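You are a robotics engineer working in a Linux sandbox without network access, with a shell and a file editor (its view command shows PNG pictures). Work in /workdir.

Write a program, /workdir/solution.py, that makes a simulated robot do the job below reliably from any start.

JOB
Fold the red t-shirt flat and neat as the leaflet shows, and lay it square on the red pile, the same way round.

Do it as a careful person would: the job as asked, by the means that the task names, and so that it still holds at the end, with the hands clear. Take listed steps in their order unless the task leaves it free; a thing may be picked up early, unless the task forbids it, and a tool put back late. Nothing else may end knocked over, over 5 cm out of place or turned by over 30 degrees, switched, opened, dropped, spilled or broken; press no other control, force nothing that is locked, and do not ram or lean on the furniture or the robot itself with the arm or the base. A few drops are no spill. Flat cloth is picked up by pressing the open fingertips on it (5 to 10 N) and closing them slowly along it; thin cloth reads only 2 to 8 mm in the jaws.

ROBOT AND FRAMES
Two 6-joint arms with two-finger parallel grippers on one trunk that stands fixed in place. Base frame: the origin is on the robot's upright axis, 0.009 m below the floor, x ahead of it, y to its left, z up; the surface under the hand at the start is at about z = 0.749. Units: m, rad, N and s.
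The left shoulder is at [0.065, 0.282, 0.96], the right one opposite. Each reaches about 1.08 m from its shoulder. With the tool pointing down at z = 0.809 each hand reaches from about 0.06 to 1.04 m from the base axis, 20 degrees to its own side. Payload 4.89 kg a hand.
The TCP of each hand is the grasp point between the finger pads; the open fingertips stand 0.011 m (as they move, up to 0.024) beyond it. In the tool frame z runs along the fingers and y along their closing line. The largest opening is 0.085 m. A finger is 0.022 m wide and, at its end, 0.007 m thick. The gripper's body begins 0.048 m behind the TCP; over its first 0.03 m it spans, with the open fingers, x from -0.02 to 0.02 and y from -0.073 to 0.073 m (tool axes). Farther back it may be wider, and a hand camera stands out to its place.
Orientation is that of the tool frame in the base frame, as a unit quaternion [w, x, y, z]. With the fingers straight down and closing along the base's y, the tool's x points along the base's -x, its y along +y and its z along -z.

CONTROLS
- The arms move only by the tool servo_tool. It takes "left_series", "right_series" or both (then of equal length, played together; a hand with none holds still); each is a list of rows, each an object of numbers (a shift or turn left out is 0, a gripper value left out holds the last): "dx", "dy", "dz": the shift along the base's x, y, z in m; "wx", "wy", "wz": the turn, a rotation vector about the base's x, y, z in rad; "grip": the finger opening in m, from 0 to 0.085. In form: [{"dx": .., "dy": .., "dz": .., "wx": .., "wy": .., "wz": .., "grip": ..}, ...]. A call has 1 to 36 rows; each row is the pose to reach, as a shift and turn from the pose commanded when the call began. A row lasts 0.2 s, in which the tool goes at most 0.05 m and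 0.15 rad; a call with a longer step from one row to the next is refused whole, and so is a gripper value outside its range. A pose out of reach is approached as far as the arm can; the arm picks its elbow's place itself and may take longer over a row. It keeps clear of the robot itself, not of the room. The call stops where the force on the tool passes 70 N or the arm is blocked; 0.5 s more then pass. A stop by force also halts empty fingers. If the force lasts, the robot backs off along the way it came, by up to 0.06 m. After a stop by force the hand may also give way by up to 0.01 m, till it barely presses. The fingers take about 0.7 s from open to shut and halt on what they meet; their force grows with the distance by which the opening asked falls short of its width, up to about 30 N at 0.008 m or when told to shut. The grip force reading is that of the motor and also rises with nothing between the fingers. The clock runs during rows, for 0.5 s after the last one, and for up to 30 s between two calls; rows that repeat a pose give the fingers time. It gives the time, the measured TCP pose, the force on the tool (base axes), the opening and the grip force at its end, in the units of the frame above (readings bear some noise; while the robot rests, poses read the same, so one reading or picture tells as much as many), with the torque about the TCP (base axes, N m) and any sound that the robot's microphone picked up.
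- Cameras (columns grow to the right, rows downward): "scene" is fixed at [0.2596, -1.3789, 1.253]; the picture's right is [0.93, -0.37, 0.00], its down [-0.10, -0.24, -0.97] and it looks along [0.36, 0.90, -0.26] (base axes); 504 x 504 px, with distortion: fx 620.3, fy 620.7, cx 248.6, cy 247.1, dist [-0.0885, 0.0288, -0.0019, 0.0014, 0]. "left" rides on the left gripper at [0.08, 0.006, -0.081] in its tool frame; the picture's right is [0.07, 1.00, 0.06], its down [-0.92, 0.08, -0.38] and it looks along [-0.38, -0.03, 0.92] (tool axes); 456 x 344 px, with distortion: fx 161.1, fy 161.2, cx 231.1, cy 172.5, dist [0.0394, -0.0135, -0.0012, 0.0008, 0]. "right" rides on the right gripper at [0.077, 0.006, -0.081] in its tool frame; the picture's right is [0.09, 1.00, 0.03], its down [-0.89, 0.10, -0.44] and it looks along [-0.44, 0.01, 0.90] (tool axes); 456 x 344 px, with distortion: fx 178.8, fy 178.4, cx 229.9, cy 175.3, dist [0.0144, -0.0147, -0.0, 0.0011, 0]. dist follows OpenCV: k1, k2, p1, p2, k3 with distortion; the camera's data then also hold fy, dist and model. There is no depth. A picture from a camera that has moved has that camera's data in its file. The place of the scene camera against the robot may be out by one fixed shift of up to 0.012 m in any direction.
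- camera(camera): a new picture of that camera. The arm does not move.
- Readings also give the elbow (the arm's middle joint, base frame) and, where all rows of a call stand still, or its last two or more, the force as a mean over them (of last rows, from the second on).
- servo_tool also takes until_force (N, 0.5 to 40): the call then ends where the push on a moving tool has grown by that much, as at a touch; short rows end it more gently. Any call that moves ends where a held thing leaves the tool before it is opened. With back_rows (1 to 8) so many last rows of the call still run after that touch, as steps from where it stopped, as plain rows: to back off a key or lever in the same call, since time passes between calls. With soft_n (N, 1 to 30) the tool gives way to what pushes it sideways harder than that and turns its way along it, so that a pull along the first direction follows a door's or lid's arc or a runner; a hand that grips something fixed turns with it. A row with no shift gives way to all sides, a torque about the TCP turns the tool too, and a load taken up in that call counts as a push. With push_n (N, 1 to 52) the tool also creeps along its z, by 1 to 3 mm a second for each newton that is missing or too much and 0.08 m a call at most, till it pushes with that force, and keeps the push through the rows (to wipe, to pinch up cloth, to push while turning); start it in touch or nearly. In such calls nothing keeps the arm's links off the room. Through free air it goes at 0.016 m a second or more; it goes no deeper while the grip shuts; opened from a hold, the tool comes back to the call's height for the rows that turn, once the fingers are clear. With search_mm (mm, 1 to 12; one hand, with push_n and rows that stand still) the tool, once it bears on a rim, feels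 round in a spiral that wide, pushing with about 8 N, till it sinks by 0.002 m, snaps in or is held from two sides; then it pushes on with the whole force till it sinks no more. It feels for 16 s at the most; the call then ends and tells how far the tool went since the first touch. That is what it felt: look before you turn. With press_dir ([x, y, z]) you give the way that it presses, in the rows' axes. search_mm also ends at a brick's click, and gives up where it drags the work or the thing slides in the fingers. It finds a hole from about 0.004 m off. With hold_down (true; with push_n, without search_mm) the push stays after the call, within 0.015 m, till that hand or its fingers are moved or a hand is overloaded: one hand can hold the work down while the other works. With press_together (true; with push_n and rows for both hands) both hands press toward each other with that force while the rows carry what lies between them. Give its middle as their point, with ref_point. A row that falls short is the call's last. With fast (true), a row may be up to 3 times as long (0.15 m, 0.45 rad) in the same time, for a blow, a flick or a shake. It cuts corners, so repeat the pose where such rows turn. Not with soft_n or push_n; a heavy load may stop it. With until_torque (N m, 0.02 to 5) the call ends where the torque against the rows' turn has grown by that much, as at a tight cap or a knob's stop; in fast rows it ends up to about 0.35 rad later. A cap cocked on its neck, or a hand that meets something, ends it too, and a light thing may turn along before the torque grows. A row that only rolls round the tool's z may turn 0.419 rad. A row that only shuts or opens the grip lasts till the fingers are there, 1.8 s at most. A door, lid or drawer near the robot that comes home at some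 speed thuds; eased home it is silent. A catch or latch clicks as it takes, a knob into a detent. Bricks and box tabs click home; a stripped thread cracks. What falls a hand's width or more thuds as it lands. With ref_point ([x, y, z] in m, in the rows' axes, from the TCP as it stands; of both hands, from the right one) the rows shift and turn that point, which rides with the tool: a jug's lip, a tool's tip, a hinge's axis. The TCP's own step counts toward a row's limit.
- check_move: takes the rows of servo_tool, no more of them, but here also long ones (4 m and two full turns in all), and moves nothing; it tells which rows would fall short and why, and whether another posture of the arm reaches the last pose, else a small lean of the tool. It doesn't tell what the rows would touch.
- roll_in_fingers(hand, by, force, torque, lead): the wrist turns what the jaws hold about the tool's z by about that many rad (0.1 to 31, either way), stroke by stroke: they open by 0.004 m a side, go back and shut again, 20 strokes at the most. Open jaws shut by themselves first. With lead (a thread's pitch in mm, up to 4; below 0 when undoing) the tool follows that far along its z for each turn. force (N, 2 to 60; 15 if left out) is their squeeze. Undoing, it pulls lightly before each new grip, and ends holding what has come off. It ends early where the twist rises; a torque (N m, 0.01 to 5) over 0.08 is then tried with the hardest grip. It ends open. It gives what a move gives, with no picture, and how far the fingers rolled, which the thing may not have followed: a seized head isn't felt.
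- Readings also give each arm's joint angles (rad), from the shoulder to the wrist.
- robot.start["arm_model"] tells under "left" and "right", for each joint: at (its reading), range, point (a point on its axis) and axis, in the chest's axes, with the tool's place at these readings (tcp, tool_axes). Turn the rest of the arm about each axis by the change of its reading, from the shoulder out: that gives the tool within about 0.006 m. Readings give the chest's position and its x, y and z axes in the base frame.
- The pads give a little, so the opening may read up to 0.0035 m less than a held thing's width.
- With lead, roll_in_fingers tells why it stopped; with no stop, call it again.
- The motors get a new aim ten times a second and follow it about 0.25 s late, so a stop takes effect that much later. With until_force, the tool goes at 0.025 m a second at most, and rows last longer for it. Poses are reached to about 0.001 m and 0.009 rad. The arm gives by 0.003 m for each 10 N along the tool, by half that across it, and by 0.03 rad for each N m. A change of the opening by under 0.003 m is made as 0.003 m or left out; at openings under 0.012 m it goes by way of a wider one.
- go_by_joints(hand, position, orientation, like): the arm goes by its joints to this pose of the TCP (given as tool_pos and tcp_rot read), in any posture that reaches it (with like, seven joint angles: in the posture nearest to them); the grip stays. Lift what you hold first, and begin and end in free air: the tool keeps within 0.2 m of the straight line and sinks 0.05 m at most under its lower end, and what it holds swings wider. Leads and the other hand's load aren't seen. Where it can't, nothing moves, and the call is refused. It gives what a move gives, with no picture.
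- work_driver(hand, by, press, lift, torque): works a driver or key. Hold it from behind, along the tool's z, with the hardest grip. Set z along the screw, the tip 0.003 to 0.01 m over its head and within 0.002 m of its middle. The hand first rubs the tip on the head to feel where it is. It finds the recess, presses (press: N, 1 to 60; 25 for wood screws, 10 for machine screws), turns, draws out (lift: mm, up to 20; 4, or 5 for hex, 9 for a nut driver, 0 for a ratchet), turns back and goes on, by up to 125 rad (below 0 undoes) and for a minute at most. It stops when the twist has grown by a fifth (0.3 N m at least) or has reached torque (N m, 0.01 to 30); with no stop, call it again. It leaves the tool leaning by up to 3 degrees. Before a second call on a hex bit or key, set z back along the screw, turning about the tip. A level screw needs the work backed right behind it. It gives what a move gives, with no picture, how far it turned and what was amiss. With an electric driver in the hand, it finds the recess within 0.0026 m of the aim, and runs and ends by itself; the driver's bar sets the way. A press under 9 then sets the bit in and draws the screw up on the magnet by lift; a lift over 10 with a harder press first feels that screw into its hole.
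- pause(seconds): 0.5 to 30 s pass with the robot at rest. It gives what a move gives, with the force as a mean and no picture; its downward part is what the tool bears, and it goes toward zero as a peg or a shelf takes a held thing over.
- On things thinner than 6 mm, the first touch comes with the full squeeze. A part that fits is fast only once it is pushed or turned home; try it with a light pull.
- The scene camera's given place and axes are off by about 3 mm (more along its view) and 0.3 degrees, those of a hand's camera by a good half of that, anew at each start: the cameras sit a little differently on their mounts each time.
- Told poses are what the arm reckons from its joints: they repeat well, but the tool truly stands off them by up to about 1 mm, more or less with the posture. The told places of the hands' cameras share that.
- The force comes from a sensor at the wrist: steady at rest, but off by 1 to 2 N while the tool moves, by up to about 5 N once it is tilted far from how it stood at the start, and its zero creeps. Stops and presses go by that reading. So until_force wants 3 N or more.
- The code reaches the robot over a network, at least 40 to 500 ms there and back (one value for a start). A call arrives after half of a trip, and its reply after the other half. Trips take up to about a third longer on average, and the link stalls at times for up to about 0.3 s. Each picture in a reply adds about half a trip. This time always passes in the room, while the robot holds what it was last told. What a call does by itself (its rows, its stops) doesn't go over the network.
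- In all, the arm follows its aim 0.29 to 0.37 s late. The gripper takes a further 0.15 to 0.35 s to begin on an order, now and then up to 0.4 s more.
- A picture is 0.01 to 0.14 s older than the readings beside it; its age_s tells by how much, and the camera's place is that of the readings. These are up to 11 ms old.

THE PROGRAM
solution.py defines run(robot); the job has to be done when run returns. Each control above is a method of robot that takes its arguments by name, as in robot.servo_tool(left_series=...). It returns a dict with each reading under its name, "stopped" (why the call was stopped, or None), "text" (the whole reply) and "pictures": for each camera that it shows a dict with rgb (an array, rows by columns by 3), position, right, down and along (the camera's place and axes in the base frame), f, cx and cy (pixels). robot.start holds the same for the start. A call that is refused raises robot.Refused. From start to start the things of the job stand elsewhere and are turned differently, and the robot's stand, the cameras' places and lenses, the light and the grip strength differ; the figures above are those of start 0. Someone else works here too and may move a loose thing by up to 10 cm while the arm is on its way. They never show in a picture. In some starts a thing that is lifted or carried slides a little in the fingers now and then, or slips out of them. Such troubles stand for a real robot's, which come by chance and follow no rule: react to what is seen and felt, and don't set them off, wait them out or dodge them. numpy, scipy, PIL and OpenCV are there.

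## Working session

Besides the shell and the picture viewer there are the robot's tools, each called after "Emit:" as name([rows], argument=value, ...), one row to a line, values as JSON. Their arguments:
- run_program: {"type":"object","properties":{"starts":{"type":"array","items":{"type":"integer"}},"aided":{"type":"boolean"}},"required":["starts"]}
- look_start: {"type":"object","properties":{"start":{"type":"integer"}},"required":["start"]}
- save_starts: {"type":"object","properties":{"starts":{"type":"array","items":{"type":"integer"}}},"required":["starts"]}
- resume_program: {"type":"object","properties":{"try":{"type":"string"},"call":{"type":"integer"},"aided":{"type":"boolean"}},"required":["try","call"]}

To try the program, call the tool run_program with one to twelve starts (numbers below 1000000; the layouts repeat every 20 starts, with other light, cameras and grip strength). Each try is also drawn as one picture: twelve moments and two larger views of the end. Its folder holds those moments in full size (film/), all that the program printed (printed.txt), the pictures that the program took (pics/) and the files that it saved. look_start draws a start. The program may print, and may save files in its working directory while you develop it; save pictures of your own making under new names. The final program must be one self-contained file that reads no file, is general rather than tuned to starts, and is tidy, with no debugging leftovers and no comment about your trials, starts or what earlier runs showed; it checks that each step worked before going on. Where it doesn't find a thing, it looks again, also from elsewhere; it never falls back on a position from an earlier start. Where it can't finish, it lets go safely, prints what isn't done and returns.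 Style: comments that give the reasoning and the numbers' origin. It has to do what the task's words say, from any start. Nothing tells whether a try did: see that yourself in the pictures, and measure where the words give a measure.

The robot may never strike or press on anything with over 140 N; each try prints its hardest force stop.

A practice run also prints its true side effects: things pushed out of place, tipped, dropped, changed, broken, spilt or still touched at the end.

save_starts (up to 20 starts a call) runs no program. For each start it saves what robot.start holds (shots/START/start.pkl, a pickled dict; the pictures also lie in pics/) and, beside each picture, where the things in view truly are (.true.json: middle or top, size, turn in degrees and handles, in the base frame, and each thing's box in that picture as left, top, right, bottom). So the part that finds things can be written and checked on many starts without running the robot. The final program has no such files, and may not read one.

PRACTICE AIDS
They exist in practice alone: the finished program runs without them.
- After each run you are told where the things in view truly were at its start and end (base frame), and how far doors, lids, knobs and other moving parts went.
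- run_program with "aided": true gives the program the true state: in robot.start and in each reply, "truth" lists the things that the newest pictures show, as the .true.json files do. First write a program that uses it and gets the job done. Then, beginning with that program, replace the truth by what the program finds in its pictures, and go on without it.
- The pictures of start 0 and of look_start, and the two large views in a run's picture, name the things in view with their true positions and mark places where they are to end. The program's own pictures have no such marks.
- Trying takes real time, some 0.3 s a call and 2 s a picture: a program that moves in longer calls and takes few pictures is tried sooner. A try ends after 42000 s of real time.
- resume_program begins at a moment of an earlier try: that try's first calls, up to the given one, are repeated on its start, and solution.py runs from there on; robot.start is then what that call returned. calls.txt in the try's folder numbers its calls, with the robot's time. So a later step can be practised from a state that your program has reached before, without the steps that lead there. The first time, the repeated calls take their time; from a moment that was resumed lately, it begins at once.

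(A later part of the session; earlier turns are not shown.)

```bash
cd /workdir && cat src/g_job.py
```

```text
# ---------------------------------------------------------------- handling cloth

HELD_WIDTH = 0.001             # empty jaws read 0; the task gives 2 mm at least for cloth
OVERSHOOT = 0.025
HOVER = 0.13                   # clears the heap and shows the camera the cloth below
BRISK = 0.08                   # m a row, for lifting


class Fingers:
    """Pressing, pinching and letting go."""

    def __init__(self, hands, scout):
        self.hands, self.scout, self.room = hands, scout, hands.room

    def holding(self):
        return [hand for hand in HANDS if HELD_WIDTH < self.hands.width(hand) < 0.028]

    def touching_height(self, pose, opening, thickness):
        """A pose's height when the higher finger meets the cloth or the lower one the table."""
        tool_x, tool_y, tool_z = np.abs(rotation_of(pose)[2])
        return (self.room.z + max(thickness - tool_y * opening / 2, tool_y * (opening / 2 + 0.007))
                + 0.011 * tool_x - tip_rise(opening) * tool_z)

    def press(self, sight, plan, opening, thickness, force):
        """Set the open fingertips on the cloth, after a last look that it has not been moved."""
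        hands = self.hands
        poses = {hand: track[0].copy() for hand, track in plan.items()}
        _, above = self.scout.planner.plan([[raised(pose, HOVER)] for pose in poses.values()],
                                           pressed=(), orders=[tuple(plan)], held=True)
        hands.go({hand: track[0] for hand, track in above.items()}, opening, plan)
        if not all(self.scout.still_there(sight, hand, plan[hand][0][:2]) for hand in poses):
            raise Setback('the shirt is no longer where it was seen')
        unloaded = {hand: hands.force(hand)[2] for hand in poses}
        for pose in poses.values():
            pose[2] = self.touching_height(pose, opening, thickness) - 0.001
        hands.follow({hand: [raised(pose, 0.025), pose] for hand, pose in poses.items()}, [ROW_SHIFT, 0.013])
        for _ in range(5):
            if all(hands.force(hand)[2] - unloaded[hand] > 2.5 for hand in poses):
                return
            hands.play({hand: np.array([hands.pose[hand]] * 3) for hand in poses}, push_n=force, press_dir=[0, 0, -1])
        raise Setback('the fingertips met nothing')

    def pinch(self, sight, plan, layers, opening=PINCH_OPENING):
        """Take the cloth's edge at the start of each hand's track.

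        One finger presses on the cloth and stays there while the other, just clear of the
        table, sweeps the edge up against it. So the rest of the shirt does not move.
        """
        hands = self.hands
        sweeps = {}
        for hand, track in plan.items():
            closing = rotation_of(track[0])[:, 1]
            inward = np.sign(np.diff(sight.depth(track[0][:2] + np.outer((-0.02, 0.02), closing[:2]))))
            sweeps[hand] = np.r_[inward * closing * opening / 2, 0, 0, 0]
        self.press(sight, plan, opening, layers * LAYER, PRESS_N)
        # The fingers lag the arm by about a row.
        shut, moved = np.array([[0, 0, 1, 2, 3, 4, 5, 5], [0, 0, 0, 1, 2, 3, 4, 5]]) / 5
        hands.play({hand: hands.pose[hand] + np.outer(moved, sweeps[hand]) for hand in plan},
                   opening * (1 - shut), push_n=PRESS_N, press_dir=[0, 0, -1])
        self.check_hold(plan)

    def check_hold(self, plan):
        if set(self.holding()) != set(plan):
            raise Setback('a hand has no cloth in it')

    def let_go(self, holders):
        """Open and draw the fingers back along themselves, then up."""
        hands = self.hands
        tracks = {hand: hands.arms[hand].drawn_in([hands.pose[hand], *withdrawn(hands.pose[hand])]) for hand in holders}
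        hands.follow(tracks, [ROW_SHIFT, 0.023, ROW_SHIFT], 0.03)


# ---------------------------------------------------------------- the job

FLAT_MISFIT = 0.045
WIDEST_HOLD = 0.56             # from a cuff to the far corner of the hem, less the bites
SLIDE_COST = 6.0               # what it is worth not to have to shift the shirt for a step


class Job:
    def __init__(self, robot):
        self.room = Room()
        self.hands = Hands(robot, self.room)
        self.planner = Planner(self.hands.arms, self.room)
        self.scout = Scout(self.hands, self.planner)
        self.fingers = Fingers(self.hands, self.scout)
        self.frame = None

    def plan(self, tracks, **options):
        cost, plan = self.planner.plan(tracks, **options)
        if cost > IMPOSSIBLE:
            raise Setback('the arms cannot reach for the next step')
        return plan

    def places(self, outline, angles):
        """Frames in which a shirt of this outline lies on the free part of the table."""
        middle = outline.mean(0)
        spots = self.room.spots(0.1)
        spots = spots[np.linalg.norm(spots, axis=1) < 1.05]
        frames = []
        for angle in angles:
            turn = Frame((0, 0), angle)
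            free = self.room.free(spots[:, None] + turn.world(outline[::12] - middle)).min(1)
            frames += [Frame(spot - turn.world(middle), angle) for spot in spots[free > 0.02]]
        return frames

    def rough_costs(self, frames, tracks_in, **options):
        tracks = np.array([tracks_in(frame, self.room.z) for frame in frames])
        return np.concatenate([self.planner.rough_cost(part, **options)
                               for part in np.array_split(tracks, len(tracks) // 60 + 1)])

    # Spreading

    def tips(self, sight):
        """Pairs of places to take a crumpled shirt by, best first: sharp corners far apart.

        A corner beside the print is part of the chest, not of a cuff or the hem.
        """
        found = []
        for k, angle, inward in sight.corners(widest=np.radians(140)):
            on_chest = len(sight.printed) and np.linalg.norm(sight.printed - sight.rim[k], axis=1).min() < 0.065
            found.append((sight.rim[k] + 1.2 * BITE * inward, inward, 0.05 * angle + 0.1 * on_chest))
        return sorted(itertools.combinations(found, 2),
                      key=lambda pair: pair[0][2] + pair[1][2] - np.linalg.norm(pair[0][0] - pair[1][0]))

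    def spread_tracks(self, spots, inward, frame, span, closing):
        """From two spots on the cloth up into the air, then laid out in this frame."""
        z = self.room.z
        return joined([[pinch_pose(spot, z, into), pose_at(spot, z + 0.04, into)] for spot, into in zip(spots, inward)],
                      lay_tracks(frame, z, span, closing), 2)

    def best_plan(self, options, tracks_of, tries=25, **settings):
        """Of options given as (rough cost, further cost, option), the cheapest that can be planned."""
        best = (IMPOSSIBLE, None, None)
        for count, (rough, further, option) in enumerate(sorted(options, key=lambda o: o[0] + o[1])):
            if rough + further >= best[0] or count > tries * (1 if best[1] else 20):
                break
            cost, plan = self.planner.plan(tracks_of(option), **settings)
            if cost + further < best[0]:
                best = (cost + further, plan, option)
        return best[1:]

    def shake_out(self, sight):
        """Take two tips, pull the cloth taut between them and lay it down again."""
        hands, z = self.hands, self.room.z
        frames = self.places(OUTLINE * [-1, 1], np.radians(np.arange(0, 360, 30)) + self.room.table.angle)
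        rough = self.rough_costs(frames, lambda frame, z: lay_tracks(frame, z, WIDEST_HOLD), pressed=())
        # What trails some 0.3 m behind the hands is to be taken next.
        trailing = self.rough_costs(frames, lambda frame, z: [
            [pinch_pose(frame.world((0.08, side * 0.17)), z, -frame.axes[0])] for side in (1, -1)])
        # It should also hang over the table, in case it slips, and have room to turn out wide.
        further = np.minimum(trailing, 20) + [
            20 * np.maximum(0.08 - self.room.free(frame.world([(-0.1, 0.3), (-0.1, -0.3), (TOP + 0.06, 0)])), 0).sum()
            + 2 * abs(frame.axes[1] @ unit(frame.centre)) for frame in frames]
        along_line = ((0, -1), (0, 1))
        for pair in self.tips(sight)[:6]:
            spots, inward, _ = map(np.array, zip(*pair))
            if self.planner.plan([[pinch_pose(tip[0], z, tip[1])] for tip in pair])[0] > IMPOSSIBLE:
                continue
            span = max(np.linalg.norm(spots[0] - spots[1]) - 0.02, 0.33)
            options = [(cost, more + 0.5 * abs(wrap(frame.angle + order * np.pi / 2 - angle_of(spots[0] - spots[1]))),
                        (frame, order)) for cost, more, frame in zip(rough, further, frames) for order in (1, -1)]
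            plan, option = self.best_plan(options, lambda option: [
                [*narrow[:5], *wide] for narrow, wide in zip(
                    self.spread_tracks(spots[::option[1]], inward[::option[1]], option[0], span, along_line),
                    lay_tracks(option[0], z, WIDEST_HOLD, along_line))])
            if plan:
                break
        else:
            return self.draw_near(sight)
        self.frame = option[0]
        self.fingers.pinch(sight, plan, 3)
        self.scout.shirt_at = self.frame.centre
        hands.follow({hand: track[1:5] for hand, track in plan.items()}, [0.02, BRISK, BRISK, BRISK])
        self.fingers.check_hold(plan)
        hands.follow({hand: track[5:6] for hand, track in plan.items()}, 0.005, until_force=4)
        # The cloth takes about 130 N a metre, so 24 mm less leaves 1 N of pull.
        span = np.linalg.norm((hands.pose['left'] - hands.pose['right'])[:2]) - 0.024
        nearer = np.r_[self.frame.axes[1] * (WIDEST_HOLD - span) / 2, 0, 0, 0, 0]
        hands.follow({hand: hands.arms[hand].drawn_in(track[5:] - side * nearer)
                      for side, (hand, track) in zip((1, -1), plan.items())})
        self.fingers.let_go(plan)

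    def draw_near(self, sight):
        """Drag a shirt that only one hand can take to the nearest roomy part of the table."""
        room = self.room
        spots = room.spots(0.16)
        goal = spots[np.argmin(np.max([np.linalg.norm(spots - arm.base[:2], axis=1)
                                       for arm in self.hands.arms.values()], 0))]
        options = [(0, angle - inward @ unit(sight.centre - goal), (sight.rim[k] + 1.2 * BITE * inward, inward))
                   for k, angle, inward in sight.corners(widest=np.radians(170))]
        plan, _ = self.best_plan(options, lambda tip: [[pinch_pose(tip[0], room.z, tip[1])] + [
            pose_at(tip[0] + share * (goal - sight.centre), room.z + height, tip[1])
            for share, height in ((0.1, 0.03), (1, 0.02))]], turns=(0, 0.5, -0.5))
        if not plan:
            raise GiveUp('the shirt is out of reach')
        self.fingers.pinch(sight, plan, 3)
        self.hands.follow({hand: track[1:] for hand, track in plan.items()}, 0.03)
        self.fingers.let_go(plan)
        self.scout.shirt_at = goal

    def folding_costs(self, frames, so_far):
        """For each place of the flat shirt, what the steps that follow would cost there."""
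        steps = [lambda frame, z: side_tracks(frame, z, 1), lambda frame, z: side_tracks(frame, z, -1),
                 hem_tracks, lift_tracks]
        costs = np.array([self.rough_costs(frames, step) for step in steps])

        def total(costs):
            return np.minimum(costs, SLIDE_COST).sum(0) + np.minimum(costs[:2].min(0), 3 * SLIDE_COST)

        # The rough costs ignore the other arm, so the promising places are planned in full.
        least = np.inf
        for k in np.argsort(total(costs) + so_far):
            if total(costs[:, k]) + so_far[k] < least + 1.5:
                costs[:, k] = [self.planner.plan(step(frames[k], self.room.z))[0] for step in steps]
                least = min(least, total(costs[:, k]) + so_far[k])
        return total(costs)

    def lay_by_hem(self, sight, hem):
        """Take the hem's corners, let the shirt hang and lay it face down."""
        z = self.room.z
        lying = Frame(hem.mean(0), angle_of(hem[1] - hem[0]) + np.pi / 2)
        up, left = lying.axes
        spots = np.array([within_edges(sight, corner + BITE * (up - side * left), side * left, -up)
                          for corner, side in zip(hem, (1, -1))])
        way = -1 if sight.shows_front(lying) else 1
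        frames = self.places(OUTLINE, lying.angle + (way < 0) * np.pi + np.radians(np.arange(-105, 106, 15)))
        rough = self.rough_costs(frames, lay_tracks, pressed=())
        frames, rough = [f for f, cost in zip(frames, rough) if cost < IMPOSSIBLE], rough[rough < IMPOSSIBLE]
        if not frames:
            return self.shake_out(sight)
        further = np.array([20 * max(0.05 - self.room.free(frame.world(OUTLINE[::12])).min(), 0)
                            + 1 - way * up @ frame.axes[0] for frame in frames])
        further += self.folding_costs(frames, rough + further)
        plan, frame = self.best_plan(zip(rough, further, frames), lambda frame: self.spread_tracks(
            spots[::way], [up, up], frame, 2 * (HALF_WIDTH - BITE) + 0.005, [(way, 0)] * 2))
        if not plan:
            return self.shake_out(sight)
        self.fingers.pinch(sight, plan, 2)
        self.frame, self.scout.shirt_at = frame, frame.centre
        self.hands.follow({hand: track[1:5] for hand, track in plan.items()}, [0.02, BRISK, BRISK, BRISK])
        self.fingers.check_hold(plan)
        self.hands.follow({hand: track[5:] for hand, track in plan.items()})
        self.fingers.let_go(plan)

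    # Folding

    def bring_within_reach(self, sight, outline, step, spots, **options):
        """Slide the shirt to the nearest place where a step can be done."""
        frame, z = self.frame, self.room.z
        goals = self.places(outline, frame.angle + np.radians(np.arange(-90, 91, 15)))
        costs = self.rough_costs(goals, step, **options)
        effort = [8 * np.linalg.norm(goal.world(outline) - frame.world(outline), axis=1).max() for goal in goals]
        candidates = []
        for k in np.argsort(costs + effort)[:80]:
            candidates.append((0, max(costs[k], self.planner.plan(step(goals[k], z))[0]) + effort[k], goals[k]))
        plan, goal = self.best_plan(candidates, lambda goal: slide_tracks(frame, goal, z, spots),
                                    pressed=range(5), turns=(0, 0.7, -0.7))
        if not plan:
            raise Setback('the shirt cannot be slid within reach')
        self.slide(sight, plan, goal)

    def slide(self, sight, plan, goal):
        hands = self.hands
        self.fingers.press(sight, plan, WIDE_OPEN, 2 * LAYER * SHIRT_AREA / sight.area, 5)
        level = {hand: track[1:] + np.r_[0, 0, hands.pose[hand][2] - track[0][2], 0, 0, 0] for hand, track in plan.items()}
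        hands.follow(level, 0.02, push_n=5, press_dir=[0, 0, -1])
        hands.follow({hand: [raised(hands.pose[hand], 0.08)] for hand in plan})
        self.frame, self.scout.shirt_at = goal, goal.centre

    def fold(self, sight, plan, layers):
        self.fingers.pinch(sight, plan, layers)
        self.hands.follow({hand: track[1:] for hand, track in plan.items()}, 0.035)
        self.fingers.check_hold(plan)
        self.fingers.let_go(plan)

    def fold_side(self, sight, done):
        sides = [side for side in (1, -1) if side not in done]
        cost, plan = min((self.planner.plan(side_tracks(self.frame, self.room.z, side, sight, 7)) for side in sides),
                         key=lambda found: found[0])
        if cost < IMPOSSIBLE:
            self.fold(sight, plan, 2)
        else:
            self.bring_within_reach(sight, folded_outline(done), lambda frame, z: side_tracks(frame, z, sides[0]),
                                    [(0.14, 0), (-0.14, 0)])

    def fold_hem(self, sight):
        cost, plan = self.planner.plan(hem_tracks(self.frame, self.room.z, sight, 7))
        if cost < IMPOSSIBLE:
            self.fold(sight, plan, 4)
        else:
            self.bring_within_reach(sight, folded_outline((1, -1)), hem_tracks, [(0.14, 0), (-0.12, 0)])

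    def put_on_pile(self, sight):
        hands = self.hands
        self.scout.measure_pile()
        if self.planner.plan(lift_tracks(self.frame, self.room.z, sight))[0] > IMPOSSIBLE:
            self.bring_within_reach(sight, folded_outline((1, -1), True), lift_tracks, [(TOP / 2, 0)])
            return False
        plan = self.pile_plan(sight)
        self.fingers.pinch(sight, plan, 4, CORNER_OPENING)
        hands.follow({hand: track[1:3] for hand, track in plan.items()})
        self.fingers.check_hold(plan)
        hands.follow({hand: track[3:] for hand, track in plan.items()}, [ROW_SHIFT] * 4 + [0.035] * 3 + [0.02])
        self.fingers.let_go(plan)
        return True

    def pile_plan(self, sight):
        room = self.room
        lifts = lift_tracks(self.frame, room.z, sight)
        span = np.linalg.norm((lifts[0][-1] - lifts[1][-1])[:2])
        shoulder = max((arm.base[:2] for arm in self.hands.arms.values()), key=lambda base: room.pile.outside(base))
        far_side = np.sign(room.pile.local(shoulder)[1])
        reaching = unit(room.pile.world((0.05, far_side * span / 2)) - shoulder)
        for overshoot in np.arange(OVERSHOOT, -0.15, -0.005):
            cost, plan = self.planner.plan(joined(lifts, [
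                pile_track(room.pile, room.z + room.pile_height, side, span, overshoot,
                           reaching if side == far_side else None) for side in (-1, 1)]))
            if cost < IMPOSSIBLE:
                log('overshoot', overshoot, cost, span)
                return plan
        raise GiveUp('the pile is out of reach for two hands')

    def recognise(self, sight):
        """Which sides are folded in and whether the hem is up, or None if the shirt is not in order."""
        best = (FLAT_MISFIT, None, self.frame)
        for state in (((), False), ((1,), False), ((-1,), False), ((1, -1), False), ((1, -1), True)):
            outline = resample(folded_outline(*state))
            if self.laid and abs(sight.area / cv2.contourArea(outline.astype(np.float32)) - 1) < 0.25:
                frame, misfit = sight.fit(outline, self.frame)
                log('fit', state, round(misfit, 3), frame.centre, round(np.degrees(frame.angle), 1))
                if misfit < best[0]:
                    best = (misfit, state, frame)
        self.frame = best[2]
        return best[1]

    def step(self):
        """Look at the shirt and do what it needs next. True once it is on the pile."""
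        sight = self.scout.sight_shirt()
        state = self.recognise(sight)
        if not state or sight.shows_front(Frame(self.frame.world((-TOP, 0)), self.frame.angle)):
            hem = sight.hem()
            self.laid = hem is not None
            self.lay_by_hem(sight, hem) if self.laid else self.shake_out(sight)
        elif len(state[0]) < 2:
            self.fold_side(sight, state[0])
        elif not state[1]:
            self.fold_hem(sight)
        else:
            return self.put_on_pile(sight)
        return False

    def put_down(self):
        """Lower whatever is still held onto the free part of the table and let go of it."""
        hands, room = self.hands, self.room
        holders = self.fingers.holding()
        if holders:
            middle = np.mean([hands.pose[hand] for hand in holders], 0)
            if middle[2] > room.z + 0.08:
                spots = room.spots(0.2)
                shift = spots[np.linalg.norm(spots - middle[:2], axis=1).argmin()] - middle[:2]
                hands.follow({hand: hands.arms[hand].drawn_in(
                    [hands.pose[hand] + np.r_[shift, drop, 0, 0, 0] for drop in (0, room.z + 0.08 - middle[2])]
                    if hand in holders else [raised(hands.pose[hand], 0.05), hands.home(hand)]) for hand in HANDS})
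        self.fingers.let_go([hand for hand in HANDS if hand in holders or hands.pose[hand][2] < room.z + 0.1] or HANDS)

    def do(self):
        self.laid = False
        self.scout.survey()
        for _ in range(30):
            try:
                if self.step():
                    return
            except Setback as setback:
                print('Trying again:', setback)
                self.put_down()
        raise GiveUp('the shirt did not come out folded')
```

```bash
cd /workdir && cat src/d_shirt.py src/e_scout.py src/dev.py src/x2.py
```

```text
# ---------------------------------------------------------------- the shirt in the pictures
#
# The shirt's frame has its origin in the middle of the body and its first axis toward the
# collar. The outline was measured on the shirt lying flat.

LENGTH, HALF_WIDTH = 0.486, 0.171
TOP = LENGTH / 2
HALF_OUTLINE = np.array([(-TOP, HALF_WIDTH),                 # corner of the hem
                         (TOP - 0.197, HALF_WIDTH),          # armpit
                         (TOP - 0.197, 0.218),               # lower corner of the cuff
                         (TOP - 0.117, 0.264),               # upper corner of the cuff
                         (TOP - 0.050, 0.150),               # shoulder
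                         (TOP, 0.050),                       # side of the collar
                         (TOP - 0.008, 0.025)])              # back of the neck
OUTLINE = resample(np.vstack([HALF_OUTLINE, HALF_OUTLINE[::-1] * [1, -1]]))
SHIRT_AREA = cv2.contourArea(OUTLINE.astype(np.float32))
FOLDED_SIZE = (0.244, 0.208)   # between the leaflet's 25 by 20 cm and the pile's 24.4 by 21.5
CREASE = FOLDED_SIZE[1] / 2


def folded_outline(sides, halved=False):
    """The outline with these sides (1: left, -1: right) folded in, and the hem up if halved."""
    low = [0 if halved else -1, -CREASE if -1 in sides else -1]
    return np.clip(OUTLINE, low, [1, CREASE if 1 in sides else 1])


class Sight:
    """The shirt as seen from above."""

    def __init__(self, grid, mask, printed):
        self.grid, self.mask = grid, mask
        self.rim = grid.outline(mask)
        self.centre = grid.xy[mask].mean(0)
        self.area = mask.sum() * grid.cell ** 2
        self.depths = grid.cell * np.where(mask, ndimage.distance_transform_edt(mask) - 0.5,
                                           0.5 - ndimage.distance_transform_edt(~mask))
        self.printed = grid.xy[(self.depths > 0.005) & printed]

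    def depth(self, points):
        """How far points lie inside the rim."""
        pixels = (np.atleast_2d(points) - self.grid.origin) / self.grid.cell
        return ndimage.map_coordinates(self.depths, pixels.T[::-1], order=1, mode='nearest')

    def edge(self, point, outward):
        """Where the line through a point leaves the cloth, as near that point as it does."""
        steps = np.arange(-0.08, 0.08, 0.001)
        inside = self.depth(point + steps[:, None] * outward) > 0
        leaves = steps[:-1][inside[:-1] & ~inside[1:]]
        if not len(leaves):
            raise Setback('an edge of the shirt is not where it should be')
        return point + leaves[np.abs(leaves).argmin()] * outward

    def corners(self, arm=0.026, widest=np.radians(130)):
        """Where the rim juts out: its index there, the angle, and the direction into the cloth."""
        steps = round(arm / RIM_STEP)
        ahead, behind = (np.roll(self.rim, k, 0) - self.rim for k in (-steps, steps))
        angles = (angle_of(behind.T) - angle_of(ahead.T)) % (2 * np.pi)
        sharpest = angles == ndimage.minimum_filter1d(angles, 2 * steps + 1, mode='wrap')
        return [(k, angles[k], heading(angle_of(ahead[k]) + angles[k] / 2))
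                for k in np.flatnonzero(sharpest & (angles < widest))]

    def hem(self):
        """The two corners of the hem, or None: a straight edge as long as the shirt is wide,
        from which both sides leave at right angles."""
        best = (1, None)
        for (first, *_), (second, *_) in itertools.permutations(self.corners(0.04), 2):
            rim = np.roll(self.rim, -first, 0)
            last = (second - first) % len(rim)
            along, inward = Frame(rim[0], angle_of(rim[last] - rim[0])).local(rim).T
            if last + 90 < len(rim):
                width = along[last]
                sides = np.r_[along[-45:], along[last:last + 45] - width]
                flaw = max(abs(width - 2 * HALF_WIDTH + 0.015) / 0.05, np.abs(inward[:last]).max() / 0.04,
                           np.abs(sides).max() / 0.04, 0.06 / max(min(inward[-45], inward[last + 45]), 1e-3))
                if flaw < best[0]:
                    best = (flaw, rim[[0, last]])
        return best[1]

    def shows_front(self, hem):
        """Whether the print's lettering shows, which lies half way up the front.

        A collar end that has flopped over onto the back shows print too, but nearer the fold.
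        """
        up, across = hem.local(self.printed).T
        return ((np.abs(up - TOP) < 0.03) & (np.abs(np.abs(across) - 0.05) < 0.02)).sum() > 60

    def fit(self, outline, guess):
        """The shirt's frame if it has this outline, and the worst misfit either way."""
        def misfit(place):
            return self.depth(Frame(place[:2], place[2]).world(outline[::3]))

        place = np.r_[guess.centre, guess.angle]
        place[:2] += self.rim.mean(0) - guess.world(outline.mean(0))
        for scale in (0.02, 0.004):
            place = optimize.least_squares(misfit, place, loss='cauchy', f_scale=scale, x_scale=(1, 1, 5)).x
        frame = Frame(place[:2], place[2])
        seen = frame.local(self.rim)
        return frame, max(cKDTree(outline).query(seen)[0].max(), cKDTree(seen).query(outline)[0].max())


def find_pile(picture, z, near):
    """The pile's footprint, its first axis toward the collar, and the cells of its print; or None.

    The pizza slice points away from the collar, so its cells are skewed that way.
    """
    grid = Grid(near, 0.34, 0.002)
    colours, shown = grid.draw(picture, z)
    if shown.mean() < 0.2:
        return None
    colours = balanced(colours, shown)
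    printed = ndimage.binary_opening(yellow(colours) & shown)
    red = ndimage.binary_opening((redness(colours) > 0.2) & shown, iterations=2)
    for blob in blobs(ndimage.binary_opening(ndimage.binary_fill_holes(red), iterations=6), 0.035 / grid.cell ** 2):
        slices = blobs(ndimage.binary_fill_holes(printed & blob), 0.002 / grid.cell ** 2)
        centre, size, degrees = cv2.minAreaRect(grid.xy[blob].astype(np.float32))
        if slices and max(size) < 0.31 and shown[ndimage.binary_dilation(blob, iterations=3)].all():
            cells = grid.xy[max(slices, key=np.sum)]
            quarter = min(range(4), key=lambda k: np.mean(
                ((cells - cells.mean(0)) @ heading(np.radians(degrees + 90 * k))) ** 3))
            return Frame(centre, wrap(np.radians(degrees + 90 * quarter)), np.roll(size, quarter)), cells
    return None


# ---------------------------------------------------------------- finding the things

PINCH_OPENING = 0.044
CLOTH_HEIGHT = 0.004           # the level of a flat shirt's rim: two layers


class Scout:
    """Looks and feels, and keeps the room's description up to date."""

    def __init__(self, hands, planner):
        self.hands, self.planner, self.room = hands, planner, hands.room
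        self.shirt_at = self.pile_print = None

    def survey(self):
        """Find the heap, the pile, the table and the leaflet, keeping above the leaflet's height."""
        hands, room = self.hands, self.room
        pictures, shirts = [], []
        for ahead, aside in ((0.65, 0.25), (0.95, 0.3), (0.6, 0.6), (1.0, 0.0)):
            hands.go({hand: hands.viewpoint(hand, np.array([ahead, aside * SIDE[hand] - 0.1]), 0.65,
                                            np.array([0.65, 0.3 * SIDE[hand] - 0.05]))[1] for hand in HANDS}, WIDE_OPEN)
            pictures += [hands.picture(hand) for hand in HANDS]
            shirts = find_shirts(pictures, room.z) if len(pictures) > 2 else []
            if len(shirts) == 2:
                break
        else:
            raise GiveUp('the shirt and the pile were not both found')
        pictures.append(hands.robot.camera(camera='scene')['pictures']['scene'])
        for felt in (False, True):
            room.table = find_table(pictures, room.z, shirts[0])
            room.leaflet = find_leaflet(pictures, room.z, room.table)
            shirts = find_shirts(pictures[:-1], room.z, room.table)
            if len(shirts) < 2 or not room.leaflet:
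                raise GiveUp('the things on the table were not all found')
            self.shirt_at, room.pile = shirts[0], Frame(shirts[1], room.table.angle, (0.28, 0.28))
            if not felt:
                spots = room.spots(0.08)
                apart = np.linalg.norm(spots - self.shirt_at, axis=1)
                room.z = self.feel(spots[apart > 0.3], apart[apart > 0.3], room.z)
        room.pile_height = self.feel(room.pile.world([(0, 0), (-0.04, 0)]), [0, 0.1], room.z + room.pile_height) - room.z
        self.measure_pile()

    def feel(self, spots, dislike, rough_z):
        """The height of the surface, by a touch at the handiest of some spots."""
        tracks = np.array([[[pose_at(spot, rough_z + 0.03, (0, 1))]] for spot in spots])
        cost, plan = self.planner.plan(tracks[np.argmin(self.planner.rough_cost(tracks) + dislike)])
        if cost > IMPOSSIBLE:
            raise GiveUp('the table or the pile is out of reach')
        (hand, (pose,)), = plan.items()
        self.hands.go({hand: pose}, PINCH_OPENING)
        touched = self.hands.follow({hand: [raised(pose, -0.065)]}, 0.002, until_force=4)
        # A leaning finger touches with the corner of its 22 mm wide tip.
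        lean = np.linalg.norm(pose[4:])
        z = self.hands.pose[hand][2] + tip_rise(PINCH_OPENING) - 0.011 * np.sin(lean)
        self.hands.follow({hand: [raised(pose, 0.06)]})
        if not touched:
            raise GiveUp('no surface was felt where one was seen')
        return z

    def sight_pile(self):
        room = self.room
        for height, back in ((0.48, 0), (0.6, 0.05), (0.7, 0.15)):
            picture = self.hands.look(room.pile.centre, height, room.pile.centre - back * room.table.axes[0])
            found = find_pile(picture, room.z + room.pile_height - 0.005, room.pile.centre)
            if found:
                return found
        raise Setback('the pile was not recognised')

    def measure_pile(self):
        self.room.pile, self.pile_print = self.sight_pile()

    def shirt_in(self, pictures):
        """The shirt in these pictures or None, and places at its rim that they do not show."""
        room = self.room
        grid = Grid(self.shirt_at, 0.6, 0.002)
        within = (room.table.outside(grid.xy) < 0.03) & (room.leaflet.outside(grid.xy) > 0)
        common, count, printed = cloth_from_above(grid, pictures, room.z + CLOTH_HEIGHT, within)
        common = ndimage.binary_opening(common & (room.pile.outside(grid.xy) > 0.012), iterations=2)
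        found = blobs(ndimage.binary_fill_holes(common), 0.012 / grid.cell ** 2)
        if not found:
            return None, []
        mask = max(found, key=np.sum)
        return Sight(grid, mask, printed > 0.2), grid.xy[ndimage.binary_dilation(mask, iterations=4) & (count == 0)]

    def sight_shirt(self):
        """The whole shirt, from above and from either side, so that only its footprint counts."""
        hands, table = self.hands, self.room.table
        for target in (self.shirt_at, *table.world([(-0.1, 0.3), (-0.1, 0), (0.15, 0.2)])):
            self.shirt_at = target
            pictures = [hands.look(target, 0.62)]
            sight, unseen = self.shirt_in(pictures)
            if sight:
                break
        else:
            raise GiveUp('the shirt is not on the table')
        self.shirt_at = sight.centre
        radius = np.linalg.norm(sight.rim - sight.centre, axis=1).max()
        for hand in HANDS:
            over = sight.centre + [0, SIDE[hand] * min(radius + 0.03, 0.2)]
            pictures.append(hands.look(sight.centre, min(0.2 + 1.2 * radius, 0.55), over, [hand]))
        for _ in range(4):
            sight, unseen = self.shirt_in(pictures)
            if not sight:
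                break
            if not len(unseen):
                self.shirt_at = sight.centre
                return sight
            pictures.append(hands.look(unseen[len(unseen) // 2], 0.55))
        raise Setback('the shirt could not be seen whole')

    def still_there(self, sight, hand, spot):
        """Whether the hand's camera shows the cloth around a spot as it was sighted."""
        grid = Grid(spot, 0.3, 0.002)
        colours, shown = grid.draw(self.hands.picture(hand), self.room.z + CLOTH_HEIGHT)
        depth = sight.grid.read(sight.depths, grid.xy)
        bare = shown & (depth < 0) & (self.room.free(grid.xy) > 0)
        if bare.sum() < 1000:
            return True        # the other hand is in the way, and its own camera will tell
        seen = cloth(balanced(colours, bare))
        near = shown & (np.linalg.norm(grid.xy - spot, axis=-1) < 0.06)
        inside, beside = seen[near & (depth > 0.005)], seen[near & (np.abs(depth + 0.011) < 0.005)]
        log('still', inside.mean().round(2), beside.sum() / max(beside.size, 1))
        # High folds hide some of the table beside the rim, so that test is the milder one.
        return inside.sum() >= 0.9 * inside.size and beside.sum() <= 0.75 * beside.size

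# ---------------- development only
import os, time, pickle, builtins
_LOG = open('log.txt', 'w')
def log(*a):
    with np.printoptions(precision=3, suppress=True, linewidth=200):
        builtins.print(*a, file=_LOG, flush=True)
try: START = int(os.getcwd().split('start')[-1].split('_')[0])
except ValueError: START = 0
class Spy:
    def __init__(s, robot):
        s.r = robot; s.start = robot.start; s.Refused = robot.Refused; s.n = 0; s.t0 = time.time(); s.truth = None; s.all = []; s.t = 0
    def camera(s, camera):
        r = s.r.camera(camera=camera); s.n += 1
        s.all = r.get('truth', [])
        for t in s.all:
            if t['name'] == 'red t-shirt' and t != s.truth:
                new = s.truth is None or t['own_corners'] != s.truth['own_corners']
                s.truth = t
                if new: log(f'#{s.n}   truth', t['own_corners'], t['neck'], t['top_z'], t['lies_open'])
        return r
    def servo_tool(s, **k):
        import sys
        f = sys._getframe(1); names = []
        while f and len(names) < 2:
            if f.f_code.co_name not in ('play', 'follow'): names.append(f.f_code.co_name)
            f = f.f_back
        r = s.r.servo_tool(**k); s.n += 1
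        if names[0] != 'go' or r['stopped']:
            log(f"#{s.n} [{time.time()-s.t0:.0f} t={r['time']} +{r['time']-s.t:.1f}] {names[0]}", *[f"{h[0]}:{np.round(r[h+'_tool_pos'],3).tolist()} F{r[h+'_ft_force']} w{r[h+'_width']} g{r[h+'_finger_force']}".replace(', ', ' ') for h in HANDS if h+'_series' in k], (r['stopped'] or '')[11:75])
        s.t = r['time']
        return r
    def __getattr__(s, name):
        s.n += 1
        return getattr(s.r, name)
_pic = Hands.picture
def _picture(self, hand):
    p = _pic(self, hand)
    os.makedirs('pk', exist_ok=True); pickle.dump(p, open(f'pk/{self.robot.n:03d}_{hand}.pkl', 'wb'))
    return p
Hands.picture = _picture

VARIANT = {}
def _trace(cls, name):
    f = getattr(cls, name)
    def g(self, *a, **k):
        log(f'>> {name} cpu={time.process_time():.0f}')
        return f(self, *a, **k)
    setattr(cls, name, g)
for _n in ('shake_out','draw_near','lay_by_hem','bring_within_reach','fold_side','fold_hem','put_on_pile','put_down'): _trace(Job,_n)
_sight = Scout.sight_shirt
def _s(self):
    r = self.hands.robot
    s = _sight(self)
    pickle.dump((self.room.z, s.rim, s.printed, r.truth), open(f'pk/{r.n:03d}.sight', 'wb')); log('sight', r.n, s.centre, round(s.area, 4))
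    self.count = getattr(self, 'count', 0) + 1
    if time.time() - r.t0 > LIMIT or self.count > 14: raise GiveUp('time')
    return s
Scout.sight_shirt = _s
_let = Fingers.let_go
def _l(self, holders):
    for h in self.holding(): self.hands.robot.camera(camera=h)
    _let(self, holders)
Fingers.let_go = _l
def print(*a): log('PRINT', *a); builtins.print(str(a[-1])[-60:])
LIMIT = 3600
_pd = Job.put_down
def _p(self):
    self.fails = getattr(self, 'fails', 0) + 1
    for h in HANDS: self.hands.robot.camera(camera=h)
    if self.fails > 3: raise GiveUp('fails')
    _pd(self)
Job.put_down = _p
def run(robot):
    job = Job(Spy(robot))
    try:
        job.do()
        job.hands.look(job.room.pile.centre, 0.4)
        job.hands.look(job.room.pile.centre, 0.25, job.room.pile.centre + [0, .35], ['left'])
        job.hands.robot.camera(camera='scene')
    except GiveUp as why: print('Not done', why)
```

```bash
cd /workdir && cat src/b_vision.py; cat env.py; cat mockall.sh; cat lg.sh; cat shot.py; wc -l mock.py; ls runs | tail -20
```

```text
# ---------------------------------------------------------------- pictures

def project(picture, points):
    """Pixel column and row of base-frame points, and whether the picture holds them."""
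    axes = np.array([picture['right'], picture['down'], picture['along']], float)
    seen = (points - np.asarray(picture['position'])) @ axes.T
    depth = np.maximum(seen[..., 2], 1e-3)
    x, y = seen[..., 0] / depth, seen[..., 1] / depth
    k1, k2, p1, p2, k3 = picture.get('dist', (0,) * 5)
    r2 = x * x + y * y
    gain = 1 + r2 * (k1 + r2 * (k2 + r2 * k3))
    col = picture['cx'] + picture['f'] * (x * gain + 2 * p1 * x * y + p2 * (r2 + 2 * x * x))
    row = picture['cy'] + picture.get('fy', picture['f']) * (
        y * gain + p1 * (r2 + 2 * y * y) + 2 * p2 * x * y)
    rows, cols = picture['rgb'].shape[:2]
    # Far off the axis the lens polynomial turns back into the picture.
    steady = 1 + r2 * (3 * k1 + 5 * k2 * r2) > 0.3
    return col, row, steady & (r2 < 5) & (col > 1) & (col < cols - 2) & (row > 1) & (row < rows - 2)


class Grid:
    """A square of cells on the table, on which pictures are redrawn as seen from above."""

    def __init__(self, centre, half, cell):
        self.origin = np.asarray(centre, float) - half
        self.cell = cell
        steps = np.arange(int(2 * half / cell))
        self.xy = self.place(np.stack(np.meshgrid(steps, steps), -1))

    def place(self, pixels):
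        return self.origin + np.asarray(pixels) * self.cell

    def read(self, image, points):
        pixels = np.rint((points - self.origin) / self.cell).astype(int).clip(0, len(image) - 1)
        return image[pixels[..., 1], pixels[..., 0]]

    def draw(self, picture, z):
        """The picture's colours on the plane at height z, and which cells it truly shows."""
        points = np.dstack([self.xy, np.full(self.xy.shape[:2], z)])
        col, row, shown = project(picture, points)
        col, row = (np.where(shown, m, 0).astype(np.float32) for m in (col, row))
        if 'hidden' in picture:
            shown &= cv2.remap(picture['hidden'], col, row, cv2.INTER_NEAREST) == 0
        return cv2.remap(picture['rgb'].astype(np.float32), col, row, cv2.INTER_LINEAR), shown

    def outline(self, mask):
        """The rim of a blob, anticlockwise, in steps of 2 mm."""
        rims, _ = cv2.findContours(mask.astype(np.uint8), cv2.RETR_EXTERNAL, cv2.CHAIN_APPROX_NONE)
        rim = max(rims, key=cv2.contourArea)
        if cv2.contourArea(rim, oriented=True) < 0:
            rim = rim[::-1]
        return resample(ndimage.gaussian_filter1d(self.place(rim[:, 0]), 1.2, axis=0, mode='wrap'))


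RIM_STEP = 0.002


def resample(polygon):
    closed = np.vstack([polygon, polygon[:1]])
    run = np.r_[0, np.cumsum(np.linalg.norm(np.diff(closed, axis=0), axis=1))]
    at = np.arange(0, run[-1] - RIM_STEP / 2, RIM_STEP)
    return np.stack([np.interp(at, run, closed[:, k]) for k in (0, 1)], 1)


def balanced(colours, where):
    """Colours divided by the table's own grey, which takes out each camera's cast."""
    sample = colours[where] + 1
    ratio = sample[:, 0] / sample[:, 1]
    return (colours + 1) / np.median(sample[ratio <= 1.15 * np.percentile(ratio, 15)], axis=0)


def redness(colours):
    """About 0 on anything grey, in light or shade, and 0.35 to 0.6 on the shirts."""
    return (colours[..., 0] - colours[..., 1]) / (colours[..., 0] + colours[..., 1])


def yellow(colours):
    """Where the pizza print is: bright in green, unlike the cloth, yet weak in blue."""
    red, green, blue = np.moveaxis(colours, -1, 0)
    return (green > 1.35 * blue) & (green > 0.62 * red) & (red > green)


def cloth(colours):
    """Where a shirt is. A pixel that is half shirt and half table has a redness near 0.2."""
    return (redness(colours) > 0.2) | yellow(colours)


def cloth_from_above(grid, pictures, z, within):
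    """Cells that are cloth in every picture that shows them, and how many do show them.

    What stands above the plane is drawn in a different place by each picture, so the
    common part is the footprint.
    """
    common = within.copy()
    count = np.zeros(within.shape, int)
    printed = np.zeros(within.shape)
    for picture in pictures:
        colours, shown = grid.draw(picture, z)
        if (shown & within).sum() > 500:
            colours = balanced(colours, shown & within)
            common &= ndimage.binary_fill_holes(cloth(colours) & shown) | ~shown
            printed += (colours[..., 1] > 0.8) & shown
            count += shown
    return common & (count > 0), count, printed / np.maximum(count, 1)


def blobs(mask, least):
    labels, n = ndimage.label(mask)
    sizes = np.bincount(labels.ravel())
    return [labels == k for k in range(1, n + 1) if sizes[k] >= least]


def edge_tensor(grid, pictures, z):
    """Strength and direction of edges on the plane z, as a mean over the pictures.

    Edges that truly lie at this height coincide and add up. Each counts as 1 at most, so
    that a faint rim weighs as much as black print.
    """
    total, count = 0, 0
    for picture in pictures:
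        colours, shown = grid.draw(picture, z)
        shown = ndimage.binary_erosion(shown, iterations=4)
        level = cv2.GaussianBlur(np.log(colours + 10), (0, 0), 1.0)
        gy, gx = np.gradient(level, axis=(0, 1))
        tensor = np.stack([(gx * gx).sum(-1), (gx * gy).sum(-1), (gy * gy).sum(-1)], -1)
        tensor /= (tensor[..., 0] + tensor[..., 2] + 0.03 ** 2)[..., None]
        total = total + tensor * shown[..., None]
        count = count + shown
    return (total / np.maximum(count, 2)[..., None]).astype(np.float32)


def edges_across(tensor, angle):
    """How much more the edges run across this heading than along it."""
    return (tensor[..., 0] - tensor[..., 2]) * np.cos(2 * angle) + 2 * tensor[..., 1] * np.sin(2 * angle)


def lattice(*ranges):
    return np.stack(np.meshgrid(*ranges, indexing='ij'), -1)


def find_table(pictures, z, on_table):
    """The table's rectangle: of those around a point on it, the one with most edge under its rim.

    Its first axis is the short one and points away from the robot.
    """
    grid = Grid(on_table, 1.1, 0.005)
    tensor = edge_tensor(grid, pictures, z)
    steps = np.arange(-220, 221) * grid.cell
    deep, wide = np.rint(np.array(TABLE_SIZE) / 2 / grid.cell).astype(int)
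    cells = lattice(steps, steps)
    around_point = (np.abs(cells) < np.array(TABLE_SIZE) / 2 - 0.05).all(-1)

    def best_at(angle):
        frame = Frame(on_table, angle)
        across = edges_across(grid.read(tensor, frame.world(cells)), angle)
        long_rim = ndimage.uniform_filter1d(across, 2 * wide, axis=1) * wide
        short_rim = -ndimage.uniform_filter1d(across, 2 * deep, axis=0) * deep
        score = (np.roll(long_rim, deep, 0) + np.roll(long_rim, -deep, 0)
                 + np.roll(short_rim, wide, 1) + np.roll(short_rim, -wide, 1)) * around_point
        k = np.unravel_index(score.argmax(), score.shape)
        return score[k], angle, frame.world(cells[k])

    rough = max(best_at(a)[:2] for a in np.radians(np.arange(-90, 90, 1.5)))[1]
    _, angle, centre = max((best_at(rough + a) for a in np.radians(np.arange(-1, 1.1, 0.25))),
                           key=lambda found: found[0])
    return Frame(centre, angle if heading(angle) @ centre > 0 else wrap(angle + np.pi), TABLE_SIZE)


def bare_table(grid, pictures, z, table):
    """Cells that most pictures show as smooth and of the table's grey."""
    within = table.outside(grid.xy) < -0.01
    votes = np.zeros(within.shape)
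    for picture in pictures:
        colours, shown = grid.draw(picture, z)
        if (shown & within).mean() > 0.3 * within.mean():
            level = np.log(cv2.GaussianBlur(balanced(colours, shown & within), (0, 0), 0.8))
            spread = cv2.morphologyEx(level, cv2.MORPH_GRADIENT, np.ones((7, 7))).max(-1)
            plain = shown & (spread < 0.16) & (np.abs(level).max(-1) < 0.3)
            plain = ndimage.binary_dilation(ndimage.binary_opening(plain, iterations=4), np.ones((7, 7)))
            votes += shown * (plain - 0.45)
    return votes >= 0


def find_leaflet(pictures, z, table):
    """The leaflet's footprint, its first axis pointing from its face to its back, or None.

    It stands where neither bare table nor cloth is seen; the four edges of its leaning face
    then fix it.
    """
    grid = Grid(table.centre, 0.75, 0.005)
    within = table.outside(grid.xy) < 0
    shirts = ndimage.binary_opening(cloth_from_above(grid, pictures, z, within)[0], iterations=8)
    covered = within & ~bare_table(grid, pictures, z, table) & ~ndimage.binary_dilation(shirts, iterations=5)
    levels = np.linspace(0, 1, 7)
    tensors = [edge_tensor(grid, pictures, z + f * LEAFLET_HEIGHT) for f in levels]
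    depth, width = LEAFLET_SIZE
    along = np.linspace(-0.48, 0.48, 15) * width
    area = lattice(np.linspace(-0.45, 0.3, 5) * depth, along[::2]).reshape(-1, 2)
    centres = grid.xy[ndimage.uniform_filter(covered.astype(float), 25) > 0.7]
    best = (0, None)
    for angle in np.radians(np.arange(0, 360, 2.5)):
        turn = Frame((0, 0), angle)
        cover = grid.read(covered, centres[:, None] + turn.world(area)).mean(1)
        likely, score = centres[cover > 0.75], 30 * cover[cover > 0.75]
        if not len(likely):
            continue
        for f, tensor in zip(levels, tensors):
            back = f * LEAFLET_LEAN - depth / 2
            if f in (0, 1):
                offsets, strength = [(back, a) for a in along], edges_across(tensor, angle)
            else:
                offsets, strength = [(back, -width / 2), (back, width / 2)], tensor[..., 0] + tensor[..., 2]
            score += grid.read(strength, likely[:, None] + turn.world(offsets)).sum(1)
        if score.max() > best[0]:
            best = (score.max(), Frame(likely[score.argmax()], angle, LEAFLET_SIZE))
    return best[1]


def find_shirts(pictures, z, table=None):
    """Rough middles of the two largest masses of cloth, the pile last: it shows the whole print.

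    Until the table is known, two pictures must agree, which rules out red things in the room.
    """
    grid = Grid((0.75, 0), 0.9, 0.004)
    if table:
        within, agreeing = table.outside(grid.xy) < 0.02, 1
    else:
        within, agreeing = (grid.xy[..., 0] > 0.2) & (np.linalg.norm(grid.xy, axis=-1) < 1.35), 2
    common, count, printed = cloth_from_above(grid, pictures, z + 0.02, within)
    found = blobs(ndimage.binary_opening(common & (count >= agreeing), iterations=4), 0.014 / grid.cell ** 2)
    found = sorted(sorted(found, key=np.sum)[-2:], key=lambda blob: printed[blob].mean())
    return [grid.xy[blob].mean(0) for blob in found]

import sys; sys.path.insert(0,"/workdir")
import pickle,sys,glob,tools,json
exec(''.join(open(f'/workdir/src/{n}.py').read() for n in ('a_head','b_vision','c_arms','d_shirt','e_scout','f_moves')))
np.set_printoptions(precision=3,suppress=True,linewidth=200)
S0=pickle.load(open('/workdir/shots/2/start.pkl','rb')); arms={h:Arm(h,S0) for h in HANDS}; ROOMS=pickle.load(open('/workdir/rooms.pkl','rb'))
L=lambda f:pickle.load(open(f,'rb'))
log=print
def room_of(i):
    R=ROOMS[i]; r=Room(); r.z=R['z']; r.table=Frame(*R['table'],TABLE_SIZE); r.leaflet=Frame(*R['leaflet'],LEAFLET_SIZE); r.pile=Frame(*R['pile'],(.23,.21)); r.pile_height=.06; return r
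def why(pl,tracks,order,pressed=(0,)):
    for h,t in zip(order,tracks):
        for half in (0,np.pi):
            P,B,C=pl.choices(h,t,pressed,half); b,o,s=arms[h].shape(P[:,0])
            print(h,half>0,'cost',C.min(-1).round(1),'over',o.round(2),'spare',s.round(2),'room',pl.room.gap(b).round(2))
export OMP_NUM_THREADS=1 OPENBLAS_NUM_THREADS=1; cd /workdir
echo "$@" | xargs -n1 -P2 sh -c 'timeout 500 python3 mock.py $0 > mk/$0.out 2>&1'
for i in "$@"; do tail -3 mk/$i.out | cut -c1-200; echo '   ' $(grep '>>' mk/m_start$i/log.txt | cut -d' ' -f2 | cut -c1-9) $(grep -m1 'fit ((), F' mk/m_start$i/log.txt|cut -c16-); grep -h 'Trying\|Not done' mk/m_start$i/log.txt | sort | uniq -c | head -3|cut -c1-150; done
#!/bin/bash
# compact log: lg.sh run start
grep -v '^still\| press \| feel \|truth' runs/$1_start$2/log.txt | sed -E 's/ F\[[^]]*\]//g; s/ g[0-9.]+//g; s/ t=[0-9.]+//' | cut -c1-${3:-170}
"""shot.py cols scale run/start:call,call ..."""
import sys,glob
from tools import *
def pics(d):
    calls=[int(l.split()[0]) for l in open(d+'/calls.txt') if l.split()[-1]=='camera']
    fs=[f for f in sorted(glob.glob(d+'/pics/*.png')) if '/000_' not in f]
    return dict(zip(calls[::-1],fs[::-1]))
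if __name__=='__main__':
  ims=[]; s=float(sys.argv[2])
  for a in sys.argv[3:]:
    r,cs=a.split(':'); P=pics('runs/%s_start%s'%tuple(r.split('/')))
    for c in cs.split(','):
      lo,hi=(c.split('-')*2)[:2]
      for k in sorted(P):
        if not int(lo)<=k<=int(hi): continue
        f=P[k]; im=cv2.imread(f)[...,::-1].copy()
        if 'scene' not in f: im=im[::-1,::-1].copy()
        else: im=im[160:,24:480].copy()
        im=cv2.resize(im,None,fx=s,fy=s,interpolation=cv2.INTER_AREA if s<1 else cv2.INTER_CUBIC)
        cv2.putText(im,f'{r}:{k} {f.split("_")[-1][0]}',(3,14),0,.5,(255,255,0),1); ims.append(im)
  save('v/a.png',grid(ims,int(sys.argv[1])))
105 mock.py
011_start2
011_start4
011_start7
012_start1
012_start2
012_start8
013_start122
013_start22
013_start24
013_start28
013_start32
013_start36
014_start1
014_start2
015_start1
015_start13
015_start19
015_start4
015_start6
015_start8
```

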